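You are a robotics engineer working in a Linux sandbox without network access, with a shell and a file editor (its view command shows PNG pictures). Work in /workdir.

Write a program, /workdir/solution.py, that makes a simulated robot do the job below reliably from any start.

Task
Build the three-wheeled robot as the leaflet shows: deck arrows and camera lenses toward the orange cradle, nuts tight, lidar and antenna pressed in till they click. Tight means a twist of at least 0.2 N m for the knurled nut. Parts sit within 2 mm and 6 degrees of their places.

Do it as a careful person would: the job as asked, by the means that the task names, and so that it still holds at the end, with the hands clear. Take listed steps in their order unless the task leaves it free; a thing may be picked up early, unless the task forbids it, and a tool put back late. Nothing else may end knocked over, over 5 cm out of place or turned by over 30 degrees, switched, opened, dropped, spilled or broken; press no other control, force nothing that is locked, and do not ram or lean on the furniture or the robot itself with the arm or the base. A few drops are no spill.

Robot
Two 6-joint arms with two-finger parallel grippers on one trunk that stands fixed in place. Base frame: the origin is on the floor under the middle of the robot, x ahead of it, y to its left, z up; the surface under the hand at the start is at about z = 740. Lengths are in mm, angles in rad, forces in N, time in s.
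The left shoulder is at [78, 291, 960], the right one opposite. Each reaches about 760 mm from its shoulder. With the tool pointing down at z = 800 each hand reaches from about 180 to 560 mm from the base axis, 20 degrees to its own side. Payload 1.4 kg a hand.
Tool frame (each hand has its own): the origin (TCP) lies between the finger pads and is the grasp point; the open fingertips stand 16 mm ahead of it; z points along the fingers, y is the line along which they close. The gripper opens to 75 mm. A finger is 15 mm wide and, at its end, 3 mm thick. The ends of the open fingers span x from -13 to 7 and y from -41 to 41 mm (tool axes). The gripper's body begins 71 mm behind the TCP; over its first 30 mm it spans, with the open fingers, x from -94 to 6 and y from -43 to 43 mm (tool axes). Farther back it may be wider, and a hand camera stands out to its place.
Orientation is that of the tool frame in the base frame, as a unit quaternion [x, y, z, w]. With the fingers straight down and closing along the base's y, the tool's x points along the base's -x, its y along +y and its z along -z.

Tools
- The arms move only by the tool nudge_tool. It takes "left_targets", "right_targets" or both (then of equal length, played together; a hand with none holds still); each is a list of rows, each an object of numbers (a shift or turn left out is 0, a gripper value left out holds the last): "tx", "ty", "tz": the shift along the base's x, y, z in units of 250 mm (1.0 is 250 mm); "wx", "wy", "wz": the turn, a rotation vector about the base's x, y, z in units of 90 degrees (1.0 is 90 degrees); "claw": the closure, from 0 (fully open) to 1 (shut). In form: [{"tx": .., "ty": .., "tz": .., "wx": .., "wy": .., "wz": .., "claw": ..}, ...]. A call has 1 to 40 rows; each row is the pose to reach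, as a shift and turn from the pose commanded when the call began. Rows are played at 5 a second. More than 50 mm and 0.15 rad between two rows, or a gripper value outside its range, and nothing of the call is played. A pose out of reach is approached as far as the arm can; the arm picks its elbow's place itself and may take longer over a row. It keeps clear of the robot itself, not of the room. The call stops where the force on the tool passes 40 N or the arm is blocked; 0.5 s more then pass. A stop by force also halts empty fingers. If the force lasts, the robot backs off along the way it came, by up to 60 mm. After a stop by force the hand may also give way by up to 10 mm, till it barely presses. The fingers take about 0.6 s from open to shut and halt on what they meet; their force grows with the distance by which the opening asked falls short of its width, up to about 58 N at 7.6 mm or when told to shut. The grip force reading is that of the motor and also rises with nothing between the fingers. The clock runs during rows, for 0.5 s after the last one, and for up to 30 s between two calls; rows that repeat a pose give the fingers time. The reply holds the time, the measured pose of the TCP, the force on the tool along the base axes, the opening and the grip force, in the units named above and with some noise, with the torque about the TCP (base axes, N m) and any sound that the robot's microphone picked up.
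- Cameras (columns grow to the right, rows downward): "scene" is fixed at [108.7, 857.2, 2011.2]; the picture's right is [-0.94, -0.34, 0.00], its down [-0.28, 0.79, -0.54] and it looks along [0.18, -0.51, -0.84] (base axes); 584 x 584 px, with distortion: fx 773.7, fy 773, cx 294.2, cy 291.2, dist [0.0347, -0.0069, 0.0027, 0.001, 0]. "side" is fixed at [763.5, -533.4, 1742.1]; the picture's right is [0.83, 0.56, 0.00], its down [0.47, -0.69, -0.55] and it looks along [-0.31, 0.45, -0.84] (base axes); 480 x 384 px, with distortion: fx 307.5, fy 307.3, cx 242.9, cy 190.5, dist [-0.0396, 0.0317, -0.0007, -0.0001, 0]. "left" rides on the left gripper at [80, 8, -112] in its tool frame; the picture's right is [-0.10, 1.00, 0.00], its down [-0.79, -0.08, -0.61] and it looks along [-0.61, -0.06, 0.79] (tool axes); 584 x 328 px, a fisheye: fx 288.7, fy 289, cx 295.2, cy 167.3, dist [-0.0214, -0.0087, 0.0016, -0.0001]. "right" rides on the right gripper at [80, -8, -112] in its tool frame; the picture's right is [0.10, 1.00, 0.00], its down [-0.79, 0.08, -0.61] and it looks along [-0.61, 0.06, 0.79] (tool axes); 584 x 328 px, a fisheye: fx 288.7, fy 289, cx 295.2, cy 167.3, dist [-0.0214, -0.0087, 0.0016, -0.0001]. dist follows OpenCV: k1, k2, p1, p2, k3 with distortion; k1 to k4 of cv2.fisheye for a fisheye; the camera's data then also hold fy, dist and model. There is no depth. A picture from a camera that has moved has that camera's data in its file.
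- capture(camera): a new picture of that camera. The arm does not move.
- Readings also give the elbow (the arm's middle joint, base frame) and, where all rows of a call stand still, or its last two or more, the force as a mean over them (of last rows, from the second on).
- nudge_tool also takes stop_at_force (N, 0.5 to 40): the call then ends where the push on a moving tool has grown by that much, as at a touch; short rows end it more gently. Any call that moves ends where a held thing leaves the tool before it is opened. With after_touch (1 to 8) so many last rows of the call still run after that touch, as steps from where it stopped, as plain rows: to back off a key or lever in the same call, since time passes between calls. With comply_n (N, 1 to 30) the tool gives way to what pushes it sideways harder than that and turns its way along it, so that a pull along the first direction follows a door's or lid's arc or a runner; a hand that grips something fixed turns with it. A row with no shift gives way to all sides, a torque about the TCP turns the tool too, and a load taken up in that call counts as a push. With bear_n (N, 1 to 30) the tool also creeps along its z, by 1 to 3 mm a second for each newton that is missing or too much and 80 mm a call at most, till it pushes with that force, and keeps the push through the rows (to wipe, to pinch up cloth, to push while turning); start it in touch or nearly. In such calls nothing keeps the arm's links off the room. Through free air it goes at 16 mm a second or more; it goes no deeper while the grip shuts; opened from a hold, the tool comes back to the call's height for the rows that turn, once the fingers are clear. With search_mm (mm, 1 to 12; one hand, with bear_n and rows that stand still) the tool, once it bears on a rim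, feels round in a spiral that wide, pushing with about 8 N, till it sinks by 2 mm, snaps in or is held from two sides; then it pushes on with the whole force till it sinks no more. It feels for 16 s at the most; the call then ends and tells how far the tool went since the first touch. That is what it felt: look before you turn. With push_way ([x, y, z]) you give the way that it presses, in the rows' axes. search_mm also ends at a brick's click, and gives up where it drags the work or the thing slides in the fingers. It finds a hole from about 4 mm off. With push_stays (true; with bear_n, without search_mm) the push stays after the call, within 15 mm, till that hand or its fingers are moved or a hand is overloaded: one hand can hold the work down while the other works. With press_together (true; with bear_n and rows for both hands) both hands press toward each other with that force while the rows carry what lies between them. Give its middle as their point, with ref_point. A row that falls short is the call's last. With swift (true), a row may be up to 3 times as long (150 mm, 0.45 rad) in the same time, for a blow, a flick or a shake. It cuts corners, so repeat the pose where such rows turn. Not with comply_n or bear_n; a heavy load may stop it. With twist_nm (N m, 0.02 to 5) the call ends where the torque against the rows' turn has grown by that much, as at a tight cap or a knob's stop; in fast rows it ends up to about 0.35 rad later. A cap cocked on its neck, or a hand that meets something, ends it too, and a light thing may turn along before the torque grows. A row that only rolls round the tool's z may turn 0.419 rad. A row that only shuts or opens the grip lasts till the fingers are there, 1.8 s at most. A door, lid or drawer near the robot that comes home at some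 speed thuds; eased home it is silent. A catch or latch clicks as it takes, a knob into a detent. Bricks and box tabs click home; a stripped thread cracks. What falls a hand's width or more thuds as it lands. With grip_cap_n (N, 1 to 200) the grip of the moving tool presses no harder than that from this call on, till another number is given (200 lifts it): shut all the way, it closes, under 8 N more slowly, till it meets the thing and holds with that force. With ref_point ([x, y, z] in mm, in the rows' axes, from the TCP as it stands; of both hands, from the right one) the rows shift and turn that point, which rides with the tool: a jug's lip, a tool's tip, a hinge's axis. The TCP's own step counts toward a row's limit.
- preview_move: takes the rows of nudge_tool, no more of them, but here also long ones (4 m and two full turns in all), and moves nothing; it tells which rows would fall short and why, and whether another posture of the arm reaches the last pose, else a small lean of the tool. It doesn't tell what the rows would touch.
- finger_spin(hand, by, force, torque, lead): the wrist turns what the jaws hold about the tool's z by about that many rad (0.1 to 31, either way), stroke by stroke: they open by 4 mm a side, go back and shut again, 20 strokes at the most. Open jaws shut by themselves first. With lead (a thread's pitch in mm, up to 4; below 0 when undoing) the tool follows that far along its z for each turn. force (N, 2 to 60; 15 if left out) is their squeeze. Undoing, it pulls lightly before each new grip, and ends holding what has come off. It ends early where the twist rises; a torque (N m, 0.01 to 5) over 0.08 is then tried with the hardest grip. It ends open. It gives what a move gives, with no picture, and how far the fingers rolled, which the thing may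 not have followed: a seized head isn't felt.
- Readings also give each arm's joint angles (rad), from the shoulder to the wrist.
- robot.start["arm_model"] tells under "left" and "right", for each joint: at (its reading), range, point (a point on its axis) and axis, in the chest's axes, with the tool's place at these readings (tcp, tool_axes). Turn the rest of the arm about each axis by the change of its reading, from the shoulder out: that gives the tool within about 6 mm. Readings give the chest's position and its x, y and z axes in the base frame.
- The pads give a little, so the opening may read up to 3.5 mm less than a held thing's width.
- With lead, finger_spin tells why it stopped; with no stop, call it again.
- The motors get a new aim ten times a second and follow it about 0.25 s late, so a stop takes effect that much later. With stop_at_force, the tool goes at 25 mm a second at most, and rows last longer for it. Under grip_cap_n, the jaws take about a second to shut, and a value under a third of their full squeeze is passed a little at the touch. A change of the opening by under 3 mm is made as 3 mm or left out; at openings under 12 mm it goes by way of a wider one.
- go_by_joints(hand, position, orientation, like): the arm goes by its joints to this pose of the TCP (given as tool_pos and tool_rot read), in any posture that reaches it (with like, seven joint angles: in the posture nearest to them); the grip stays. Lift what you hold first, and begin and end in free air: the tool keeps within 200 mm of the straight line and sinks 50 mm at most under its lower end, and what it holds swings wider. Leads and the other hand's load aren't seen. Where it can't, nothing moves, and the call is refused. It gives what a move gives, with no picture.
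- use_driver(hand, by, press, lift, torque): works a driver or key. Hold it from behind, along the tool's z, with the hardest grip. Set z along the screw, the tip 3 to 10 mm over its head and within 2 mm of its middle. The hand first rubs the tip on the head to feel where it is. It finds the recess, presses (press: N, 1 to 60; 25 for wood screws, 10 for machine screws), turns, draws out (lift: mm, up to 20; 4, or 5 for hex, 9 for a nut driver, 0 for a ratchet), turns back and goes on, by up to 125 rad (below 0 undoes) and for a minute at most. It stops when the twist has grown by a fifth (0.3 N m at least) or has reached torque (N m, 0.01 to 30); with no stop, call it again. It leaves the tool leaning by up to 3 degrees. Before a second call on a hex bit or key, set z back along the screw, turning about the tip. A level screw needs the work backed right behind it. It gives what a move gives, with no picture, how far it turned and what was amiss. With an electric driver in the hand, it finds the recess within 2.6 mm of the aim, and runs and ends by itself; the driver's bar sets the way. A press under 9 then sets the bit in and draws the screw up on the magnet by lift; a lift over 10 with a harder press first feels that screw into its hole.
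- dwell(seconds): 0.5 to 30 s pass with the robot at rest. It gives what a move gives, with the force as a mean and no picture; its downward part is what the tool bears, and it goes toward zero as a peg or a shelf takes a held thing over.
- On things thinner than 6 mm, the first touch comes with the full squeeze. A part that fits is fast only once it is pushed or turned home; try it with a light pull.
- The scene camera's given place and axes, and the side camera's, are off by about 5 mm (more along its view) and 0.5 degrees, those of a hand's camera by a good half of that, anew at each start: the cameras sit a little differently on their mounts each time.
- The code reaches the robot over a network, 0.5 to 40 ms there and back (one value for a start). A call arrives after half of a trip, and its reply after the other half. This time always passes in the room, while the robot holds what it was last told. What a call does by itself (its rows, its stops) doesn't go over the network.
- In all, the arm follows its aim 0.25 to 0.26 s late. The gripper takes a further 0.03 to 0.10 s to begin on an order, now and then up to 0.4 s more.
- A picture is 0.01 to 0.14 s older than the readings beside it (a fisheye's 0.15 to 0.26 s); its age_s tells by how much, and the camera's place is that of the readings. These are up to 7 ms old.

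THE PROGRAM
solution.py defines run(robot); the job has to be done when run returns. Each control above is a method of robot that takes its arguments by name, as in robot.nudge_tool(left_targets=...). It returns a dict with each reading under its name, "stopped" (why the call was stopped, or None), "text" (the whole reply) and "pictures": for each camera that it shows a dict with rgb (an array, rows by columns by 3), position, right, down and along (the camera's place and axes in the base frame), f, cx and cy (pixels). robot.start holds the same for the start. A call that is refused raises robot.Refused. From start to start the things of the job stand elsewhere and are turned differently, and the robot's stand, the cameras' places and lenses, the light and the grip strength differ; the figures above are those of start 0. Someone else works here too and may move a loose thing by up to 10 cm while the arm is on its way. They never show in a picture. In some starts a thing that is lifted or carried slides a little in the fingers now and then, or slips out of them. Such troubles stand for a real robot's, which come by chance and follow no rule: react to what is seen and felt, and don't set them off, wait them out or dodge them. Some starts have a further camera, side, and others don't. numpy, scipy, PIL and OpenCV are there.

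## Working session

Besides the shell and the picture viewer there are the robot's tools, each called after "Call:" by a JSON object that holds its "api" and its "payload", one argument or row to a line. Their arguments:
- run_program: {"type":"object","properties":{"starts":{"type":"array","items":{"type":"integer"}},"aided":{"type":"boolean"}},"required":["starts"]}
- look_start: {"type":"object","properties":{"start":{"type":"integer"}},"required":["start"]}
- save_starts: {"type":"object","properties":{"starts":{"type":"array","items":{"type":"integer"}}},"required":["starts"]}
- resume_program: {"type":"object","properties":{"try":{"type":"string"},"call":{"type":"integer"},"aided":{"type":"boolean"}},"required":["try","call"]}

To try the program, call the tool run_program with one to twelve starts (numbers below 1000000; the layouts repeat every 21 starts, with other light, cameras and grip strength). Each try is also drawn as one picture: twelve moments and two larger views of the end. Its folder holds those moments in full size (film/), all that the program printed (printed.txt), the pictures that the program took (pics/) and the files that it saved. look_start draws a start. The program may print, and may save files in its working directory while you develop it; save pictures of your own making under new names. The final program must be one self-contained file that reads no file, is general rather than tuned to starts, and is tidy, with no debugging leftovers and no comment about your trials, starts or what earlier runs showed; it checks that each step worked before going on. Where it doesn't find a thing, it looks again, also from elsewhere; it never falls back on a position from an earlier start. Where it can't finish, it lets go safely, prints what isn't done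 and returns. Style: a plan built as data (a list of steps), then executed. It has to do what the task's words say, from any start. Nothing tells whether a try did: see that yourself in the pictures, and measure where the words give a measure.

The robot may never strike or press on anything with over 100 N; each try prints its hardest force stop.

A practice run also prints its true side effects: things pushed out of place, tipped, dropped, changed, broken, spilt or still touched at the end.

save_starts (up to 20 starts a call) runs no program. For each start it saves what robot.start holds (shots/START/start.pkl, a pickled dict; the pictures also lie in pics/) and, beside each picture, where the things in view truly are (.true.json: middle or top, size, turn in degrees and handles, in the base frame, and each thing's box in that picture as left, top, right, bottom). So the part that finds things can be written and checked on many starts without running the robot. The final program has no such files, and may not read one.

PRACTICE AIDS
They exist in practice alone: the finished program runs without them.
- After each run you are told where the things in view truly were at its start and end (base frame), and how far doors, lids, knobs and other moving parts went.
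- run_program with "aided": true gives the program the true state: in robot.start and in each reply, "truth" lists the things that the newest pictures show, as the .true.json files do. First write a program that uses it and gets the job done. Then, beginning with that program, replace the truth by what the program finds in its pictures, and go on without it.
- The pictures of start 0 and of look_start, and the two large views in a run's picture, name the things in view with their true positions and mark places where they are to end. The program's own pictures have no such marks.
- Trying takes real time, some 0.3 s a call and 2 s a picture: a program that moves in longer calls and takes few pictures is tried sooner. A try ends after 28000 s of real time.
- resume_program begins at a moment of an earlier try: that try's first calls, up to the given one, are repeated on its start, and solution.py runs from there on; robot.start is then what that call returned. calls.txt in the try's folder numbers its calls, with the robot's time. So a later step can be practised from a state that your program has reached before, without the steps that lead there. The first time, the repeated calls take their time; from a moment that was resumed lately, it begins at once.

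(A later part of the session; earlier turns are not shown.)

```bash
cd /workdir && ls src dev tmp | head -150 && wc -l src/*.py
```

```text
dev:
base.py
batch.py
build.py
bview.py
devvis.py
dims.json
dims.py
dv.py
explore2.py
explore_lib.py
fingers.py
m_full.py
m_main.py
m_survey.py
m_x1.py
m_x2.py
m_x3.py
m_x4.py
m_x5.py
m_x6.py
mk008.py
seq.py
tail.py

src:
a_math.py
b_shapes.py
c_parts.py
d_vision.py
e_search.py
f_arm.py
g_space.py
h_eyes.py
i_grasps.py
j_hands.py
k_plan.py

tmp:
a.png
an1.py
an2.py
b.png
ba.py
ba005.pkl
ba2.py
batch.pkl
c027.txt
c029.txt
c031.txt
c034.txt
c035.txt
c037.txt
c038.txt
c1.py
c10.py
c11.py
c2.py
c3.py
c4.py
c5.py
c6.py
c7.py
c8.py
c9.py
cam_027.pkl
cam_029.pkl
cam_031.pkl
cam_034.pkl
cam_035.pkl
cam_037.pkl
cam_038.pkl
camdata.pkl
col.pkl
col.py
col2.py
col3.npy
col3.py
col4.py
col5.py
crop.py
e1.py
e2.py
e3.py
e4.py
e5.py
ed.py
f1.py
fixedcams.pkl
follow_15.pkl
follow_16.pkl
follow_18.pkl
follow_20.pkl
follow_21.pkl
follow_22.pkl
found_11_2.bin
found_12_10.bin
found_12_12.bin
found_12_13.bin
found_12_5.bin
found_12_7.bin
fr.pkl
fr.py
fr2.py
fr3.py
fr4.py
g.py
guard.py
j.py
j2.py
j3.py
jm.py
jm2.py
jm3.py
k.py
lags.py
lf.py
lf2.py
m0.png
m1.png
m2.png
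m3.png
map.py
match005.pkl
med.py
med2.py
med3.py
mm.py
mont.py
mounts.pkl
n1.py
o.py
o1.txt
o2.py
o2.txt
o3.py
o4.py
o5.py
o_11_2.txt
o_12_10.txt
o_12_12.txt
o_12_13.txt
o_12_5.txt
o_12_7.txt
or.py
ovl.py
p1.py
p2.py
p3.py
p4.py
   153 src/a_math.py
   135 src/b_shapes.py
   176 src/c_parts.py
   500 src/d_vision.py
   223 src/e_search.py
   258 src/f_arm.py
   149 src/g_space.py
   168 src/h_eyes.py
   225 src/i_grasps.py
   569 src/j_hands.py
    36 src/k_plan.py
  2592 total
```

```bash
cd /workdir && cat src/h_eyes.py
```

```text
# ---------------------------------------------------------------- looking

KIT = {"lower": 1, "upper": 1, "battery": 1, "computer": 1, "drive": 3, "long": 3, "nut": 3,
       "lidar": 1, "stereo": 1, "antenna": 1, "short": 3}
SWEEP = [(-120, 170), (-130, 440), (70, 470), (230, 420), (190, 150)]


class Eyes:
    """Takes the cameras where they are needed, and keeps the list of bodies true to what they show."""

    def __init__(self, rig):
        self.rig, self.sight, self.album, self.chassis, self.faced, self.hints = rig, rig.sight, [], None, [], {}

    def parts(self, kind):
        return [body for body in self.sight.bodies if body.kind == kind]

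    def missing(self):
        return [kind for kind, count in KIT.items() for _ in range(count - len(self.parts(kind)))]

    def keep(self, count):
        """Drops all but the last pictures."""
        while len(self.album) > count:
            self.sight.forget(self.album.pop(0))

    def shoot(self, camera):
        """A new picture, by which the camera's place is corrected from what is built so far."""
        picture = self.rig.capture(camera)
        self.album.append(picture)
        self.keep(30)
        for body in self.sight.bodies:
            if body is self.chassis or body.seated and body.kind in ("lower", "upper"):
                self.sight.fit(picture, body)
        return picture

    def jostle(self, distance, degrees):
        """Allows for what is built having shifted and turned in the jig, in which it has some play."""
        built = [self.chassis, *(body for body in self.sight.bodies if body.seated)]
        self.sight.nudge(built, np.zeros(3), spread(distance, distance, 0.02, 0.02, 0.02, degrees))

    def look(self, arm, target, near, far, slope, space=None, **wishes):
        travel(arm, (space or Space(arm)).viewpoint(np.array(target, float), near, far, slope, **wishes))
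        return self.shoot(arm.hand)

    def nearest_arm(self, point):
        return min(self.rig.arms.values(), key=lambda arm: norm(arm_base(arm.hand) - point) + 1000 * bool(arm.load))

    def calibrate(self):
        """Finds the chassis, and learns from it how the arms and cameras truly stand."""
        sight = self.sight
        for heading in (1.05, 1.25, 0.85, 1.1):
            pictures = []
            for arm in self.rig.arms.values():
                travel(arm, PARKED[arm.hand] + (SIDE[arm.hand] * heading, 0, 0, 0, 0, 0))
                pictures.append(self.shoot(arm.hand))
            for picture in pictures:
                for finger in sight.fingers[picture.camera][:2]:
                    sight.fit(picture, finger)
            found = [found for picture in pictures for found in Search(sight, [picture]).candidates("station")[:1]]
            for frame, _, _ in sorted(found, key=lambda found: -found[2]):
                before = sight.belief.copy()
                chassis = sight.add("station", shift(*frame[:3, 3]) @ STATION, spread(35, 35, 0.01, 0.01, 0.01, 8))
                if all(sight.fit(picture, chassis, 0.6) for picture in pictures):
                    self.chassis = chassis
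                    break
                sight.forget(chassis)
                sight.belief = before
            if self.chassis:
                break
        else:
            raise Trouble("the chassis is not to be seen")
        sight.station = sight.where(self.chassis) @ STATION
        for arm in self.rig.arms.values():
            for roll, slope in ((-70, 60), (0, 75), (70, 45)):
                picture = self.look(arm, carry(sight.where(self.chassis), (0, 0, 40)), 270, 340, slope, roll=radians(roll))
                for finger in sight.fingers[arm.hand][:2]:
                    sight.fit(picture, finger)
        sight.station = sight.where(self.chassis) @ STATION
        self.chassis.kind, self.chassis.shape = "chassis", SHAPES["chassis"]
        for kind, frame in (("jig", sight.where(self.chassis)), ("racks", sight.station)):
            sight.tie(sight.add(kind, frame, np.eye(6)), self.chassis, frame, spread(0.3, 0.3, 0.1, 0.01, 0.01, 0.05))
        Search(sight, self.album).find("leaflet")

    def sweep(self):
        """Pictures of the whole bench."""
        for arm in self.rig.arms.values():
            for x, y in SWEEP:
                target = carry(self.sight.station, (x, -SIDE[arm.hand] * y, 0)) + self.sight.random.normal(size=3) * (20, 20, 0)
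                with suppress(Trouble):
                    self.look(arm, target, 300, 460, 60)
            travel(arm, PARKED[arm.hand])
        for camera in self.rig.fixed_cameras:
            self.shoot(camera)

    def search(self):
        """Looks in the pictures at hand for whatever is not known; tells whether all is known then."""
        search = Search(self.sight, self.album, self.hints)
        for kind in ["leaflet"] * (not self.parts("leaflet")) + self.missing():
            body = search.find(kind)
            note("found", kind, body and self.sight.where(body)[:3, 3])  #dbg
        return not self.missing()

    def survey(self):
        for _ in range(2):
            self.sweep()
            if self.search():
                break
        self.rig.floor = BENCH
        self.keep(0)

    def check(self, picture, *wanted):
        """Fits the loose parts that are near in the picture, and looks for those that are gone; tells whether none was."""
        sight, gone = self.sight, []
        for body in sorted(sight.bodies, key=lambda body: -body.shape.radius):
            if body.kind in KIT and not body.seated and not body.hand:
                gain, area = sight.presence(picture, body)
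                if body in wanted or area > 300:
                    if gain < -0.8 or sight.fit(picture, body, 0.4) == 0 and (gain < 0.3 or body in wanted):
                        gone.append(body)
            elif body in wanted:
                sight.fit(picture, body, 0.4)
        if gone:
            self.relocate(gone)
        return not gone

    def relocate(self, bodies):
        """Looks for these parts anew: first round where they were, then all over the bench."""
        places = [self.sight.where(body)[:3, 3] for body in bodies]
        note("relocate", [body.kind for body in bodies], places)  #dbg
        for body in bodies:
            self.sight.forget(body)
        self.keep(1)
        self.rig.floor = BENCH + 60
        for place in places[:3]:
            ways = []
            for slope in (70, 45):
                picture = self.look(self.nearest_arm(place), (*place[:2], BENCH + 20), 300, 420, slope, unlike=ways)
                ways.append(self.sight.where(picture)[:3, 2])
        if self.search():
            self.rig.floor = BENCH
        else:
            self.survey()

    def face(self, body):
        """Tells the stereo camera's front from its back by the lighter strip under its lenses."""
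        sight, evidence, ways = self.sight, 0, []
        patches = np.array([[(11.45, y, z) for y in np.linspace(-half, half, 9) for z in heights]
                            for half, heights in ((25, (3.5, 5.5, 7.5)), (12, (15, 18, 21)))])
        for _ in range(4):
            frame = sight.where(body)
            picture = self.look(self.nearest_arm(frame[:3, 3]), carry(frame, body.shape.middle), 200, 340, 40,
                                unlike=[frame[:3, 1]] * 3 + ways)
            if not self.check(picture, body):
                return
            camera = inverse(sight.where(body)) @ sight.where(picture)
            side = np.sign(camera[0, 3])
            points = carry(inverse(camera), patches * (side, 1, 1))
            pixels, depth = picture.pixels(points), norm(points, axis=2)
            seen = picture.shows(pixels) & (sight.cast(picture, unit(points).reshape(-1, 3))[0].reshape(depth.shape) > depth - 2)
            if seen.mean(1).min() > 0.4:
                strip, panel = (np.median(row[mask]) for row, mask in zip(sample(picture.tones, pixels)[..., 0], seen))
                evidence += side * np.clip(np.log(strip / panel) / 0.2 - 1, -1, 1) * abs(unit(camera[:3, 3])[0])
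                note("face", side, np.log(strip / panel), evidence, camera[:3, 3])  #dbg
            if abs(evidence) > 0.45:
                break
            ways = [sight.where(picture)[:3, 2]]
        if evidence < 0:
            sight.belief.values[body] = sight.belief.values[body] @ HALF_TURNS[1]
        self.faced.append(body)
```

```bash
cd /workdir && cat src/d_vision.py
```

```text
# ---------------------------------------------------------------- pictures

class Picture:
    """One picture with its lens, and with what the arms hid from it."""

    def __init__(self, camera, data):
        self.camera, self.rgb = camera, np.asarray(data["rgb"])
        self.focal = np.array([data["f"], data.get("fy", data["f"])])
        self.centre = np.array([data["cx"], data["cy"]])
        self.fisheye = data.get("model") == "fisheye"
        self.dist = np.asarray(data.get("dist", np.zeros(5)), float)
        u, _, v = np.linalg.svd(np.array([data["right"], data["down"], data["along"]], float).T)
        self.read_pose = pose(u @ v, data["position"])
        self.size = np.array(self.rgb.shape[1::-1])
        self.tones = self.posture = None
        self.fingers, self.hands, self.links = [], [], np.zeros((0, 4))

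    def balance(self, bench_colour):
        smooth = cv2.GaussianBlur(self.rgb.astype(np.float32), (0, 0), 0.6)
        self.tones = (smooth / bench_colour @ TO_TONES).astype(np.float32)

    def pixels(self, points):
        """Pixels of points that are given in the camera's frame."""
        k = self.dist
        if self.fisheye:
            off = np.hypot(points[..., 0], points[..., 1]) + 1e-9
            angle = np.minimum(np.arctan2(off, points[..., 2]), 1.4)
            flat = points[..., :2] * (angle * np.polyval([*k[3::-1], 1], angle ** 2) / off)[..., None]
        else:
            x, y = (np.clip(points[..., i] / np.maximum(points[..., 2], 1e-3), -1.3, 1.3) for i in (0, 1))
            r2 = x * x + y * y
            gain = np.polyval([k[4], k[1], k[0], 1], r2)
            flat = np.stack([x * gain + 2 * k[2] * x * y + k[3] * (r2 + 2 * x * x),
                             y * gain + k[2] * (r2 + 2 * y * y) + 2 * k[3] * x * y], -1)
        return flat * self.focal + self.centre

    def rays(self, pixels):
        matrix = np.array([[self.focal[0], 0, self.centre[0]], [0, self.focal[1], self.centre[1]], [0, 0, 1]])
        undo = cv2.fisheye.undistortPoints if self.fisheye else cv2.undistortPoints
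        flat = undo(np.ascontiguousarray(pixels, float).reshape(-1, 1, 2), matrix, self.dist)[:, 0]
        return unit(np.c_[flat, np.ones(len(flat))])

    def shows(self, pixels, border=3, vignette=True):
        inside = ((pixels > border) & (pixels < self.size - 1 - border)).all(-1)
        if self.fisheye and vignette:
            inside &= norm((pixels - self.centre) / self.focal, axis=-1) < 0.98
        return inside


def sample(image, pixels):
    """The image's values at a two-dimensional array of pixels."""
    pixels = np.asarray(pixels, np.float32)
    return cv2.remap(image, pixels[..., 0], pixels[..., 1], cv2.INTER_LINEAR, borderMode=cv2.BORDER_REPLICATE)


def explained(seen, expected, material):
    """Like likeness, but a face may also lie in shadow, or something unknown may cover it."""
    plain = (material == MATERIAL["bench"]) | (material == MATERIAL["fixture"])
    dimmed = expected - np.where(plain, 0.24, 0.45)[..., None].astype(np.float32) * np.array([1, 0, 0], np.float32)
    shadow = np.where(plain, MATERIAL["shadow"], material)
    anything = 2.6 - 8 * (abs(seen[..., 1]) + abs(seen[..., 2])).clip(0, 0.3)
    return np.maximum(np.maximum(likeness(seen, expected, material), likeness(seen, dimmed, shadow) - 1), anything)


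# ---------------------------------------------------------------- what is known, and how well

# How far the joints truly are from their readings, as mean and spread in degrees: a fixed zero, sag for
# each N m of load, play against the last motion, and a rest that follows no rule.
JOINT_ERRORS = {
    "zero": ((0, 0, 0, 0, 0, 0), (0.6, 0.6, 0.7, 2.6, 2.2, 2.6)),
    "sag": ((0, 0.03, 0, 0.7, 1.0, 0), (0, 0.04, 0.08, 0.3, 0.6, 0)),
    "play": ((-0.15, -0.04, -0.03, -0.25, -0.1, -0.25), (0.07, 0.07, 0.07, 0.2, 0.1, 0.15)),
    "rest": ((0, 0, 0, 0, 0, 0), (0.08, 0.08, 0.1, 0.25, 0.15, 0.15)),
}
EDGE_COUNT, EDGE_NOISE = 30, 0.45
GRAIN = 0.65  # Close up, edges are measured in steps of this length, and not in pixels.


class Belief:
    """A Kalman filter over named blocks of six numbers, each a pose or a plain vector."""

    def __init__(self):
        self.values, self.slots, self.cov = {}, {}, np.zeros((0, 0))

    def copy(self):
        twin = Belief()
        twin.values, twin.slots, twin.cov = dict(self.values), dict(self.slots), self.cov.copy()
        return twin

    def span(self, name):
        return slice(6 * self.slots[name], 6 * self.slots[name] + 6)

    def put(self, name, value, cov, follows=None):
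        """(Re)defines a block whose error is noise of this covariance plus a linear map of other blocks' errors."""
        if name not in self.slots:
            self.slots[name] = min(set(range(len(self.slots) + 1)) - set(self.slots.values()))
            self.cov = np.pad(self.cov, (0, max(0, 6 * self.slots[name] + 6 - len(self.cov))))
        mapping = self.matrix(follows or {})
        cross, span = mapping @ self.cov, self.span(name)
        self.cov[span], self.cov[:, span] = cross, cross.T
        self.cov[span, span] = cross @ mapping.T + cov
        self.values[name] = value

    def loosen(self, name, cov):
        self.cov[self.span(name), self.span(name)] += cov

    def drop(self, name):
        self.slots.pop(name, None)
        self.values.pop(name, None)

    def matrix(self, parts):
        out = np.zeros((6, len(self.cov)))
        for name, part in parts.items():
            out[:, self.span(name)] += part
        return out

    def observe(self, matrix, surprise, noise):
        """Takes in a measurement of a linear map of the error."""
        cross = self.cov @ matrix.T
        gain = cross @ np.linalg.inv(matrix @ cross + noise)
        self.values = self.stepped(self.values, gain @ surprise)
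        self.cov -= gain @ cross.T

    def stepped(self, values, step):
        return {name: twisted(value, step[self.span(name)]) if value.ndim == 2 else value + step[self.span(name)]
                for name, value in values.items()}


@dataclass(eq=False)
class Body:
    """A rigid thing. Its pose is a block of the belief, in the base frame or in that of the hand that holds it."""
    kind: str
    shape: Shape
    hand: str = None
    seated: bool = False

    @property
    def name(self):
        return KINDS[self.kind].name


@dataclass
class Posture:
    """An arm as it was read, and the factors by which the blocks of its error model turn its joints."""
    hand: str
    joints: np.ndarray
    tool: np.ndarray
    factors: dict


@dataclass
class Edges:
    """Points on a body's visible edges, with the edges found across each of them in a picture."""
    index: np.ndarray
    pixels: np.ndarray
    normals: np.ndarray
    slopes: np.ndarray
    steps: np.ndarray
    filters: np.ndarray
    trust: np.ndarray
    offsets: np.ndarray = None
    scores: np.ndarray = None


class Sight:
    """Keeps the belief about arms, cameras and bodies, and corrects it from pictures."""

    def __init__(self):
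        self.belief, self.bodies, self.postures, self.openings = Belief(), [], {}, {}
        self.bench_colours, self.station = {}, shift(470, 0, BENCH)
        self.random = np.random.default_rng(1)
        self.fingers = {}
        for hand in HANDS:
            for block, (mean, sigma) in JOINT_ERRORS.items():
                self.belief.put((hand, block), radians(mean), np.diag(radians(sigma) ** 2))
            self.belief.put((hand, "base"), pose(at=arm_base(hand)) @ turn("y", radians(-0.85)), spread(8, 8, 3, 0.4, 0.5, 0.1))
            self.belief.put((hand, "mount"), np.eye(4), spread(1.8, 1.8, 3.5, 0.25, 0.25, 0.25))
            self.fingers[hand] = [Body(kind, SHAPES[kind], hand) for kind in ("finger+", "finger-", "palm")]
        self.add("trunk", np.eye(4), np.zeros((6, 6)))

    # ---- arms and cameras

    def read(self, hand, joints, opening):
        """Takes in an arm's readings. The part of its error that follows no rule fades as its joints move."""
        old = self.postures.get(hand)
        play = np.zeros(6)
        if old:
            travel = joints - old.joints
            travel *= abs(travel) > 0.0015
            play = np.clip(old.factors[hand, "play"] + travel / 0.004, -1, 1)
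            keep = np.exp(-abs(travel) / 0.25 - norm(travel) / 1.0 - 0.05 * (travel != 0))
            block = hand, "rest"
            self.belief.put(block, self.belief.values[block] * keep,
                            np.diag(radians(JOINT_ERRORS["rest"][1]) ** 2 * (1 - keep ** 2)), {block: np.diag(keep)})
        self.postures[hand] = Posture(hand, joints, tool_at(hand, joints), self.factors(hand, joints, play))
        self.openings[hand] = opening
        for body, side in zip(self.fingers[hand], (0.5, -0.5, 0)):
            self.belief.put(body, shift(y=side * opening), spread(0.1, 0.3, 0.1, 0.02, 0.02, 0.02))

    @staticmethod
    def factors(hand, joints, play):
        return {(hand, "zero"): np.ones(6), (hand, "sag"): gravity_load(hand, joints),
                (hand, "play"): play, (hand, "rest"): np.ones(6)}

    def joint_error(self, factors):
        return sum(self.belief.values[block] * factor for block, factor in factors.items())

    def take(self, camera, data):
        picture = Picture(camera, data)
        if camera in HANDS:
            now = self.postures[camera]
            rest = camera, "rest"
            self.belief.put(picture, self.belief.values[rest], np.diag(radians([0.02] * 6) ** 2), {rest: np.eye(6)})
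            factors = {picture if block == rest else block: factor for block, factor in now.factors.items()}
            picture.posture = Posture(camera, now.joints, picture.read_pose, factors)
            picture.fingers = [(body.shape, inverse(picture.read_pose) @ now.tool @ self.belief.values[body])
                               for body in self.fingers[camera]]
        elif camera not in self.belief.values:
            self.belief.put(camera, np.eye(4), spread(5, 5, 8, 0.5, 0.5, 0.5))
        others = [hand for hand in HANDS if hand != camera]
        picture.hands = [(body.shape, self.where(body)) for hand in others for body in self.fingers[hand]]
        picture.links = np.vstack([link_balls(hand, self.joints(hand)) for hand in others])
        picture.balance(self.bench_colour(picture))
        return picture

    def bench_colour(self, picture):
        pixels = np.stack(np.meshgrid(*(np.arange(6, n, 12) for n in picture.size)), -1).reshape(-1, 2)
        pixels = pixels[picture.shows(pixels)]
        _, material, _ = self.cast(picture, picture.rays(pixels))
        colours = picture.rgb[pixels[:, 1], pixels[:, 0]][material == MATERIAL["bench"]].astype(float)
        if len(colours) > 40:
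            level = colours.sum(1)
            middling = (level >= np.percentile(level, 35)) & (level <= np.percentile(level, 70))
            self.bench_colours[picture.camera] = np.median(colours[middling], axis=0) + 1
        return self.bench_colours.get(picture.camera, np.full(3, 125.0))

    def true_frame(self, posture, local=np.eye(4)):
        """Where a frame that rides on the tool truly is, and how that depends on the blocks."""
        joints = posture.joints + self.joint_error(posture.factors)
        frame = tool_at(posture.hand, joints) @ inverse(tool_at(posture.hand, posture.joints)) @ posture.tool
        stand, base = self.stand(posture.hand), (posture.hand, "base")
        slopes = twist_axes(stand) @ jacobian(posture.hand, joints, (frame @ local)[:3, 3])
        parts = {block: slopes * factor for block, factor in posture.factors.items()}
        return stand @ frame, {**parts, base: twist_at((stand @ frame @ local - self.belief.values[base])[:3, 3])}

    def stand(self, hand):
        """Takes poses from where the arm should stand to where it does."""
        return self.belief.values[hand, "base"] @ pose(at=-arm_base(hand))

    def joints(self, hand):
        """The arm's true joint angles."""
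        return self.postures[hand].joints + self.joint_error(self.postures[hand].factors)

    def linked(self, thing):
        """Pose of a body or of a picture's camera in the base frame, and its slopes by the blocks."""
        if isinstance(thing, Picture):
            block = (thing.camera, "mount") if thing.posture else thing.camera
            local = self.belief.values[block]
            parent, parts = self.true_frame(thing.posture, local) if thing.posture else (thing.read_pose, {})
        else:
            block, local = thing, self.belief.values[thing]
            parent, parts = self.true_frame(self.postures[thing.hand], local) if thing.hand else (np.eye(4), {})
        return parent @ local, {**parts, block: twist_axes(parent)}

    def where(self, thing):
        return self.linked(thing)[0]

    def tool(self, hand):
        return self.true_frame(self.postures[hand])[0]

    def relation(self, body, other):
        """Matrix from the belief's error to the body's twist against another thing, about the body's origin."""
        (frame, parts), (other_frame, other_parts) = self.linked(body), self.linked(other)
        offset = frame[:3, 3] - other_frame[:3, 3]
        return self.belief.matrix(parts) - twist_at(offset) @ self.belief.matrix(other_parts)

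    # ---- bodies

    def add(self, kind, frame, cov, follows=None):
        body = Body(kind, SHAPES[kind])
        self.bodies.append(body)
        self.belief.put(body, frame, cov, follows)
        return body

    def forget(self, thing):
        self.belief.drop(thing)
        if thing in self.bodies:
            self.bodies.remove(thing)

    def attach(self, body, hand, grasp):
        """The pads centre a part and turn it square to them; along them it stays as it was."""
        slip = twist_between(np.eye(4), inverse(self.tool(hand)) @ self.where(body) @ grasp) * (1, 0, 1, 0, 1, 0)
        body.hand = hand
        self.belief.put(body, twisted(np.eye(4), slip) @ inverse(grasp), np.zeros((6, 6)))
        self.loosen_grip(body, spread(1.2, 0.4, 1.2, 1.5, 2, 1.5))

    def loosen_grip(self, body, cov):
        lever = twist_at(self.belief.values[body][:3, 3])
        self.belief.loosen(body, lever @ cov @ lever.T)

    def release(self, body, cov):
        frame, parts = self.linked(body)
        body.hand = None
        self.belief.put(body, frame, cov, parts)

    def tie(self, body, base, frame, cov):
        """Takes the body to be at this frame, give or take the covariance, and to share the errors of the base."""
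        base_frame, parts = self.linked(base)
        lever = twist_at(frame[:3, 3] - base_frame[:3, 3])
        self.belief.put(body, frame, cov, {block: lever @ part for block, part in parts.items()})

    def nudge(self, bodies, step, cov):
        """Takes these bodies to have moved as one by this step, give or take a twist about the first."""
        origin, levers = self.where(bodies[0])[:3, 3], np.zeros((len(self.belief.cov), 6))
        for body in bodies:
            levers[self.belief.span(body)] = twist_at(self.where(body)[:3, 3] - origin)
            self.belief.values[body] = pose(at=step) @ self.belief.values[body]
        self.belief.cov += levers @ cov @ levers.T

    def on_bench(self, points, margin=5):
        spot = carry(inverse(self.station), points)[..., :2]
        return ((spot > BENCH_AREA[0] + margin) & (spot < BENCH_AREA[1] - margin)).all(-1)

    def cast(self, picture, rays, skip=None):
        """Depth, material and normal that each ray of the picture should meet."""
        camera = self.where(picture)
        origin, ways = camera[:3, 3], rays @ camera[:3, :3].T
        depth = np.where(ways[:, 2] < -0.01, (BENCH - origin[2]) / np.minimum(ways[:, 2], -0.01), 1e5)
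        spots = origin + ways * depth[:, None]
        beside_trunk = (spots[:, 0] < 205) & (abs(spots[:, 1]) < 460)
        material = np.select([~self.on_bench(spots), beside_trunk], [MATERIAL["unknown"], MATERIAL["gloom"]], MATERIAL["bench"])
        normal = np.tile(UP, (len(rays), 1))
        toward = picture.links[:, :3] - origin
        along = ways @ toward.T
        covered = (((toward ** 2).sum(1) - along ** 2 < (picture.links[:, 3] + 12) ** 2) & (along > 0)).any(1)
        depth[covered], material[covered] = 1, MATERIAL["unknown"]
        scene = [(body.shape, self.where(body)) for body in self.bodies if body is not skip] + picture.hands
        if picture.posture:
            unmounted = camera @ inverse(self.belief.values[picture.camera, "mount"])
            scene += [(shape, unmounted @ local) for shape, local in picture.fingers]
        for shape, frame in scene:
            toward = carry(frame, shape.middle) - origin
            along = ways @ toward
            near = np.flatnonzero((toward @ toward - along ** 2 < shape.radius ** 2) & (along > -shape.radius))
            if len(near):
                far, stuff, facing = shape.hit(carry(inverse(frame), origin), ways[near] @ frame[:3, :3])
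                closer = far < depth[near]
                near = near[closer]
                depth[near], material[near], normal[near] = far[closer], stuff[closer], facing[closer] @ frame[:3, :3].T
        return depth, material, normal

    def presence(self, picture, body):
        """How much better the picture's colours agree with the body than with its absence, and over how many pixels."""
        shape, frame, camera = body.shape, self.where(body), self.where(picture)
        relative = inverse(camera) @ frame
        points = carry(relative, shape.skin)
        rays, depth, pixels = unit(points), norm(points, axis=1), picture.pixels(points)
        facing = -(shape.skin_normals @ relative[:3, :3].T * rays).sum(1)
        seen = np.flatnonzero((facing > 0.1) & picture.shows(pixels))
        if len(seen):
            seen = seen[self.cast(picture, rays[seen])[0] > depth[seen] - 2]
        if not len(seen):
            return 0.0, 0.0
        found = shades(sample(picture.tones, pixels[None, seen])[0])
        _, behind, normal = self.cast(picture, rays[seen], body)
        material = shape.skin_materials[seen]
        gain = (likeness(found, shades(lit(material, shape.skin_normals[seen] @ frame[2, :3])), material)
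                - explained(found, shades(lit(behind, normal[:, 2])), behind))
        area = shape.skin_areas()[seen] * facing[seen] * (picture.focal[0] / depth[seen]) ** 2
        return np.clip(gain, -4, 6) @ area / area.sum(), area.sum()

    # ---- fitting a body to a picture

    def edges(self, picture, body, most=320):
        """The body's edges that the picture should show, with the step in tones that is expected across each."""
        shape, frame, camera = body.shape, self.where(body), self.where(picture)
        relative = inverse(camera) @ frame
        toward = shape.edge_points - inverse(relative)[:3, 3]
        front = [(faces * toward).sum(1) < 0 for faces in shape.edge_faces]
        index = np.flatnonzero(np.where(shape.edge_round, front[0] != front[1], front[0] | front[1]))
        points = carry(relative, shape.edge_points[index])
        pixels = picture.pixels(points)
        ways = picture.pixels(points + 0.2 * shape.edge_ways[index] @ relative[:3, :3].T) - pixels
        seen = np.flatnonzero(picture.shows(pixels) & (norm(ways, axis=1) * norm(points, axis=1) > 0.05 * picture.focal[0]))
        grain = np.clip(GRAIN * picture.focal[0] / norm(points, axis=1), 1, 3)[:, None]
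        cells = np.c_[pixels[seen] // (2.5 * np.median(grain)), np.arctan2(ways[seen, 1], ways[seen, 0]) % np.pi // 0.8]
        seen = seen[np.unique(cells, axis=0, return_index=True)[1]]
        seen = self.random.permutation(seen)[:3 * most]
        if len(seen):
            seen = seen[self.cast(picture, unit(points[seen]))[0] > norm(points[seen], axis=1) - 0.7][:int(1.4 * most)]
        if len(seen) < 6:
            return None
        index, points, pixels, grain = index[seen], points[seen], pixels[seen], grain[seen]
        normals = unit(ways[seen])[:, ::-1] * (1, -1) * grain
        beside = pixels + np.array([-1.6, -0.3, 0.3, 1.6])[:, None, None] * normals
        depth, material, facing = (a.reshape(4, len(seen), *a.shape[1:]) for a in self.cast(picture, picture.rays(beside)))
        tones = lit(material, facing[..., 2])
        steps = tones[2] - tones[1]
        varies = np.hypot(*(MATERIAL_TABLE[material[1:3], 3] * tones[1:3, :, 0] + 0.05))
        filters = steps / np.c_[varies, [0.12] * len(seen), [0.12] * len(seen)] ** 2
        trust = np.sqrt((filters * steps).sum(1))
        trust[(material == MATERIAL["rubber"]).any(0)] *= 0.3
        real = (material[1] != material[2]) | ((facing[1] * facing[2]).sum(1) < 0.8) | (abs(depth[1] - depth[2]) > 6)
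        clutter = norm(tones[0] - tones[1], axis=1) + norm(tones[3] - tones[2], axis=1)
        usable = real & (clutter < 0.6 * norm(steps, axis=1) + 0.05)
        gripper = material == MATERIAL["gripper"]
        usable &= gripper[1] != gripper[2] if body.kind.startswith("finger") else ~gripper.any(0)
        gradient = np.stack([(picture.pixels(points + 0.1 * way) - pixels) * 10 for way in camera[:3, :3]], -1)
        gradient = (gradient * normals[..., None]).sum(1) / grain ** 2
        slopes = np.c_[gradient, np.cross(carry(camera, points) - frame[:3, 3], gradient)]
        keep = np.flatnonzero(usable)[:most]
        if len(keep) < 6:
            return None
        return Edges(*(a[keep] for a in (index, pixels, normals, slopes, steps, filters, trust)))

    @staticmethod
    def search(picture, edges, reach):
        """Finds the likeliest few edges across each point."""
        offsets = np.arange(-reach - 1.5, reach + 1.6, 0.5)
        line = edges.pixels[:, None] + offsets[:, None] * edges.normals[:, None]
        along = (edges.normals[:, ::-1] * (1, -1))[:, None]
        profile = sum(sample(picture.tones, line + k * along) for k in (-1, 0, 1)) / 3
        change = profile[:, 4:] - profile[:, :-4]
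        sure = edges.trust > 0.9
        expected = np.maximum((edges.filters * edges.steps).sum(1), 1e-6)
        response = np.where(sure[:, None], (change * edges.filters[:, None]).sum(2) / (0.5 * expected[:, None]),
                            abs(change[..., 0]) / 0.2)
        before, middle, after = response[:, :-2], response[:, 1:-1], response[:, 2:]
        peak = (middle > before) & (middle >= after) & (middle > 0.12) & picture.shows(line[:, 3:-3], 1)
        exact = offsets[3:-3] + 0.25 * (after - before) / np.maximum(2 * middle - before - after, 1e-6)
        score = np.where(peak, np.tanh(1.6 * middle), 0)
        best = np.argsort(-score / (1 + (exact / (1.5 * reach)) ** 2), axis=1)[:, :3 if reach < 8 else 5]
        edges.offsets = np.clip(np.take_along_axis(exact, best, 1), -99, 99)
        edges.scores = np.take_along_axis(score, best, 1)

    def match(self, edges, cov, reach):
        """The twist that best lays the edges on those found: information, its gradient and the share matched."""
        weight = np.clip(edges.trust / 2, 0.25, 1)
        weight *= min(1, EDGE_COUNT / weight.sum())
        root = np.linalg.cholesky(cov)
        slopes = edges.slopes @ root

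        def agree(guesses, width):
            misses = edges.offsets - (guesses @ slopes.T)[..., None]
            fits = edges.scores / (1 + (misses / width) ** 2) ** 2
            best = fits.argmax(-1)[..., None]
            fits, misses = (np.take_along_axis(a, best, -1)[..., 0] for a in (fits, misses))
            return fits * weight, misses, 2 * fits @ weight - (guesses ** 2).sum(1) / 2

        guesses = np.zeros((1, 6))
        if reach > 6:
            tried = self.random.normal(size=(40 * int(reach), 6))
            guesses = np.vstack([guesses, tried[np.argsort(-agree(tried, max(2, reach / 6))[2])[:int(reach)]]])
        for width in np.r_[np.geomspace(max(2.5, reach / 5), 1.3, 8), 1.3, 1.3]:
            fits, misses, _ = agree(guesses, width)
            fits = fits / (EDGE_NOISE * width / 1.3) ** 2
            guesses = guesses + np.linalg.solve(np.einsum("gn,ni,nj->gij", fits, slopes, slopes, optimize=True) + np.eye(6),
                                                ((fits * misses) @ slopes - guesses)[..., None])[..., 0]
        fits, misses, merit = agree(guesses, 1.3)
        best = merit.argmax()
        share = agree(guesses[best:best + 1], 2.0)[0].sum() / weight.sum()
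        weighted = edges.slopes.T * fits[best] / EDGE_NOISE ** 2
        return weighted @ edges.slopes, weighted @ (misses[best] + slopes @ guesses[best]), share

    def fit(self, picture, body, least=0.45):
        """Corrects the belief by the body's edges in the picture, if at least that share of them is found.

        Gives the share, 0 if it is less, and None where the picture shows too little of the body.
        """
        belief = self.belief
        prior, step, slack = belief.values, np.zeros(len(belief.cov)), np.inf
        for _ in range(5):
            edges = self.edges(picture, body)
            if edges is None:
                belief.values = prior
                return None
            relation = self.relation(body, picture)
            cross = belief.cov @ relation.T
            cov, done = relation @ cross + spread(0.02, 0.02, 0.02, 0.01, 0.01, 0.01), relation @ step
            unsure = np.sqrt(np.percentile(((edges.slopes @ cov) * edges.slopes).sum(1), 80))
            if min(slack, unsure) > 7:
                step, slack = cross @ np.linalg.solve(cov, Canvas(self, picture, body).align(self, body, cov)), 4
                belief.values = belief.stepped(prior, step)
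                continue
            slack = min(slack, unsure)
            reach = np.ceil(2.8 * slack + 2.5)
            self.search(picture, edges, reach)
            information, gradient, share = self.match(edges, cov * (slack / unsure) ** 2, reach)
            gain = cross @ np.linalg.inv(np.eye(6) + information @ cov)
            step, slack = gain @ (gradient + information @ done), 1.2
            belief.values = belief.stepped(prior, step)
            if np.percentile(abs(edges.slopes @ (relation @ step - done)), 90) < 1.2:
                break
        if not body.kind.startswith("finger"): note("   fit", picture.camera, body.kind, share, len(edges.index), self.presence(picture, body), "moved", relation @ step * np.repeat([1, 57.3], 3), "sd", np.sqrt(np.diag(cov)) * np.repeat([1, 57.3], 3))  #dbg
        if share < least:
            belief.values = prior
            return 0.0
        belief.cov -= gain @ information @ cross.T
        belief.cov = (belief.cov + belief.cov.T) / 2
        return share
```

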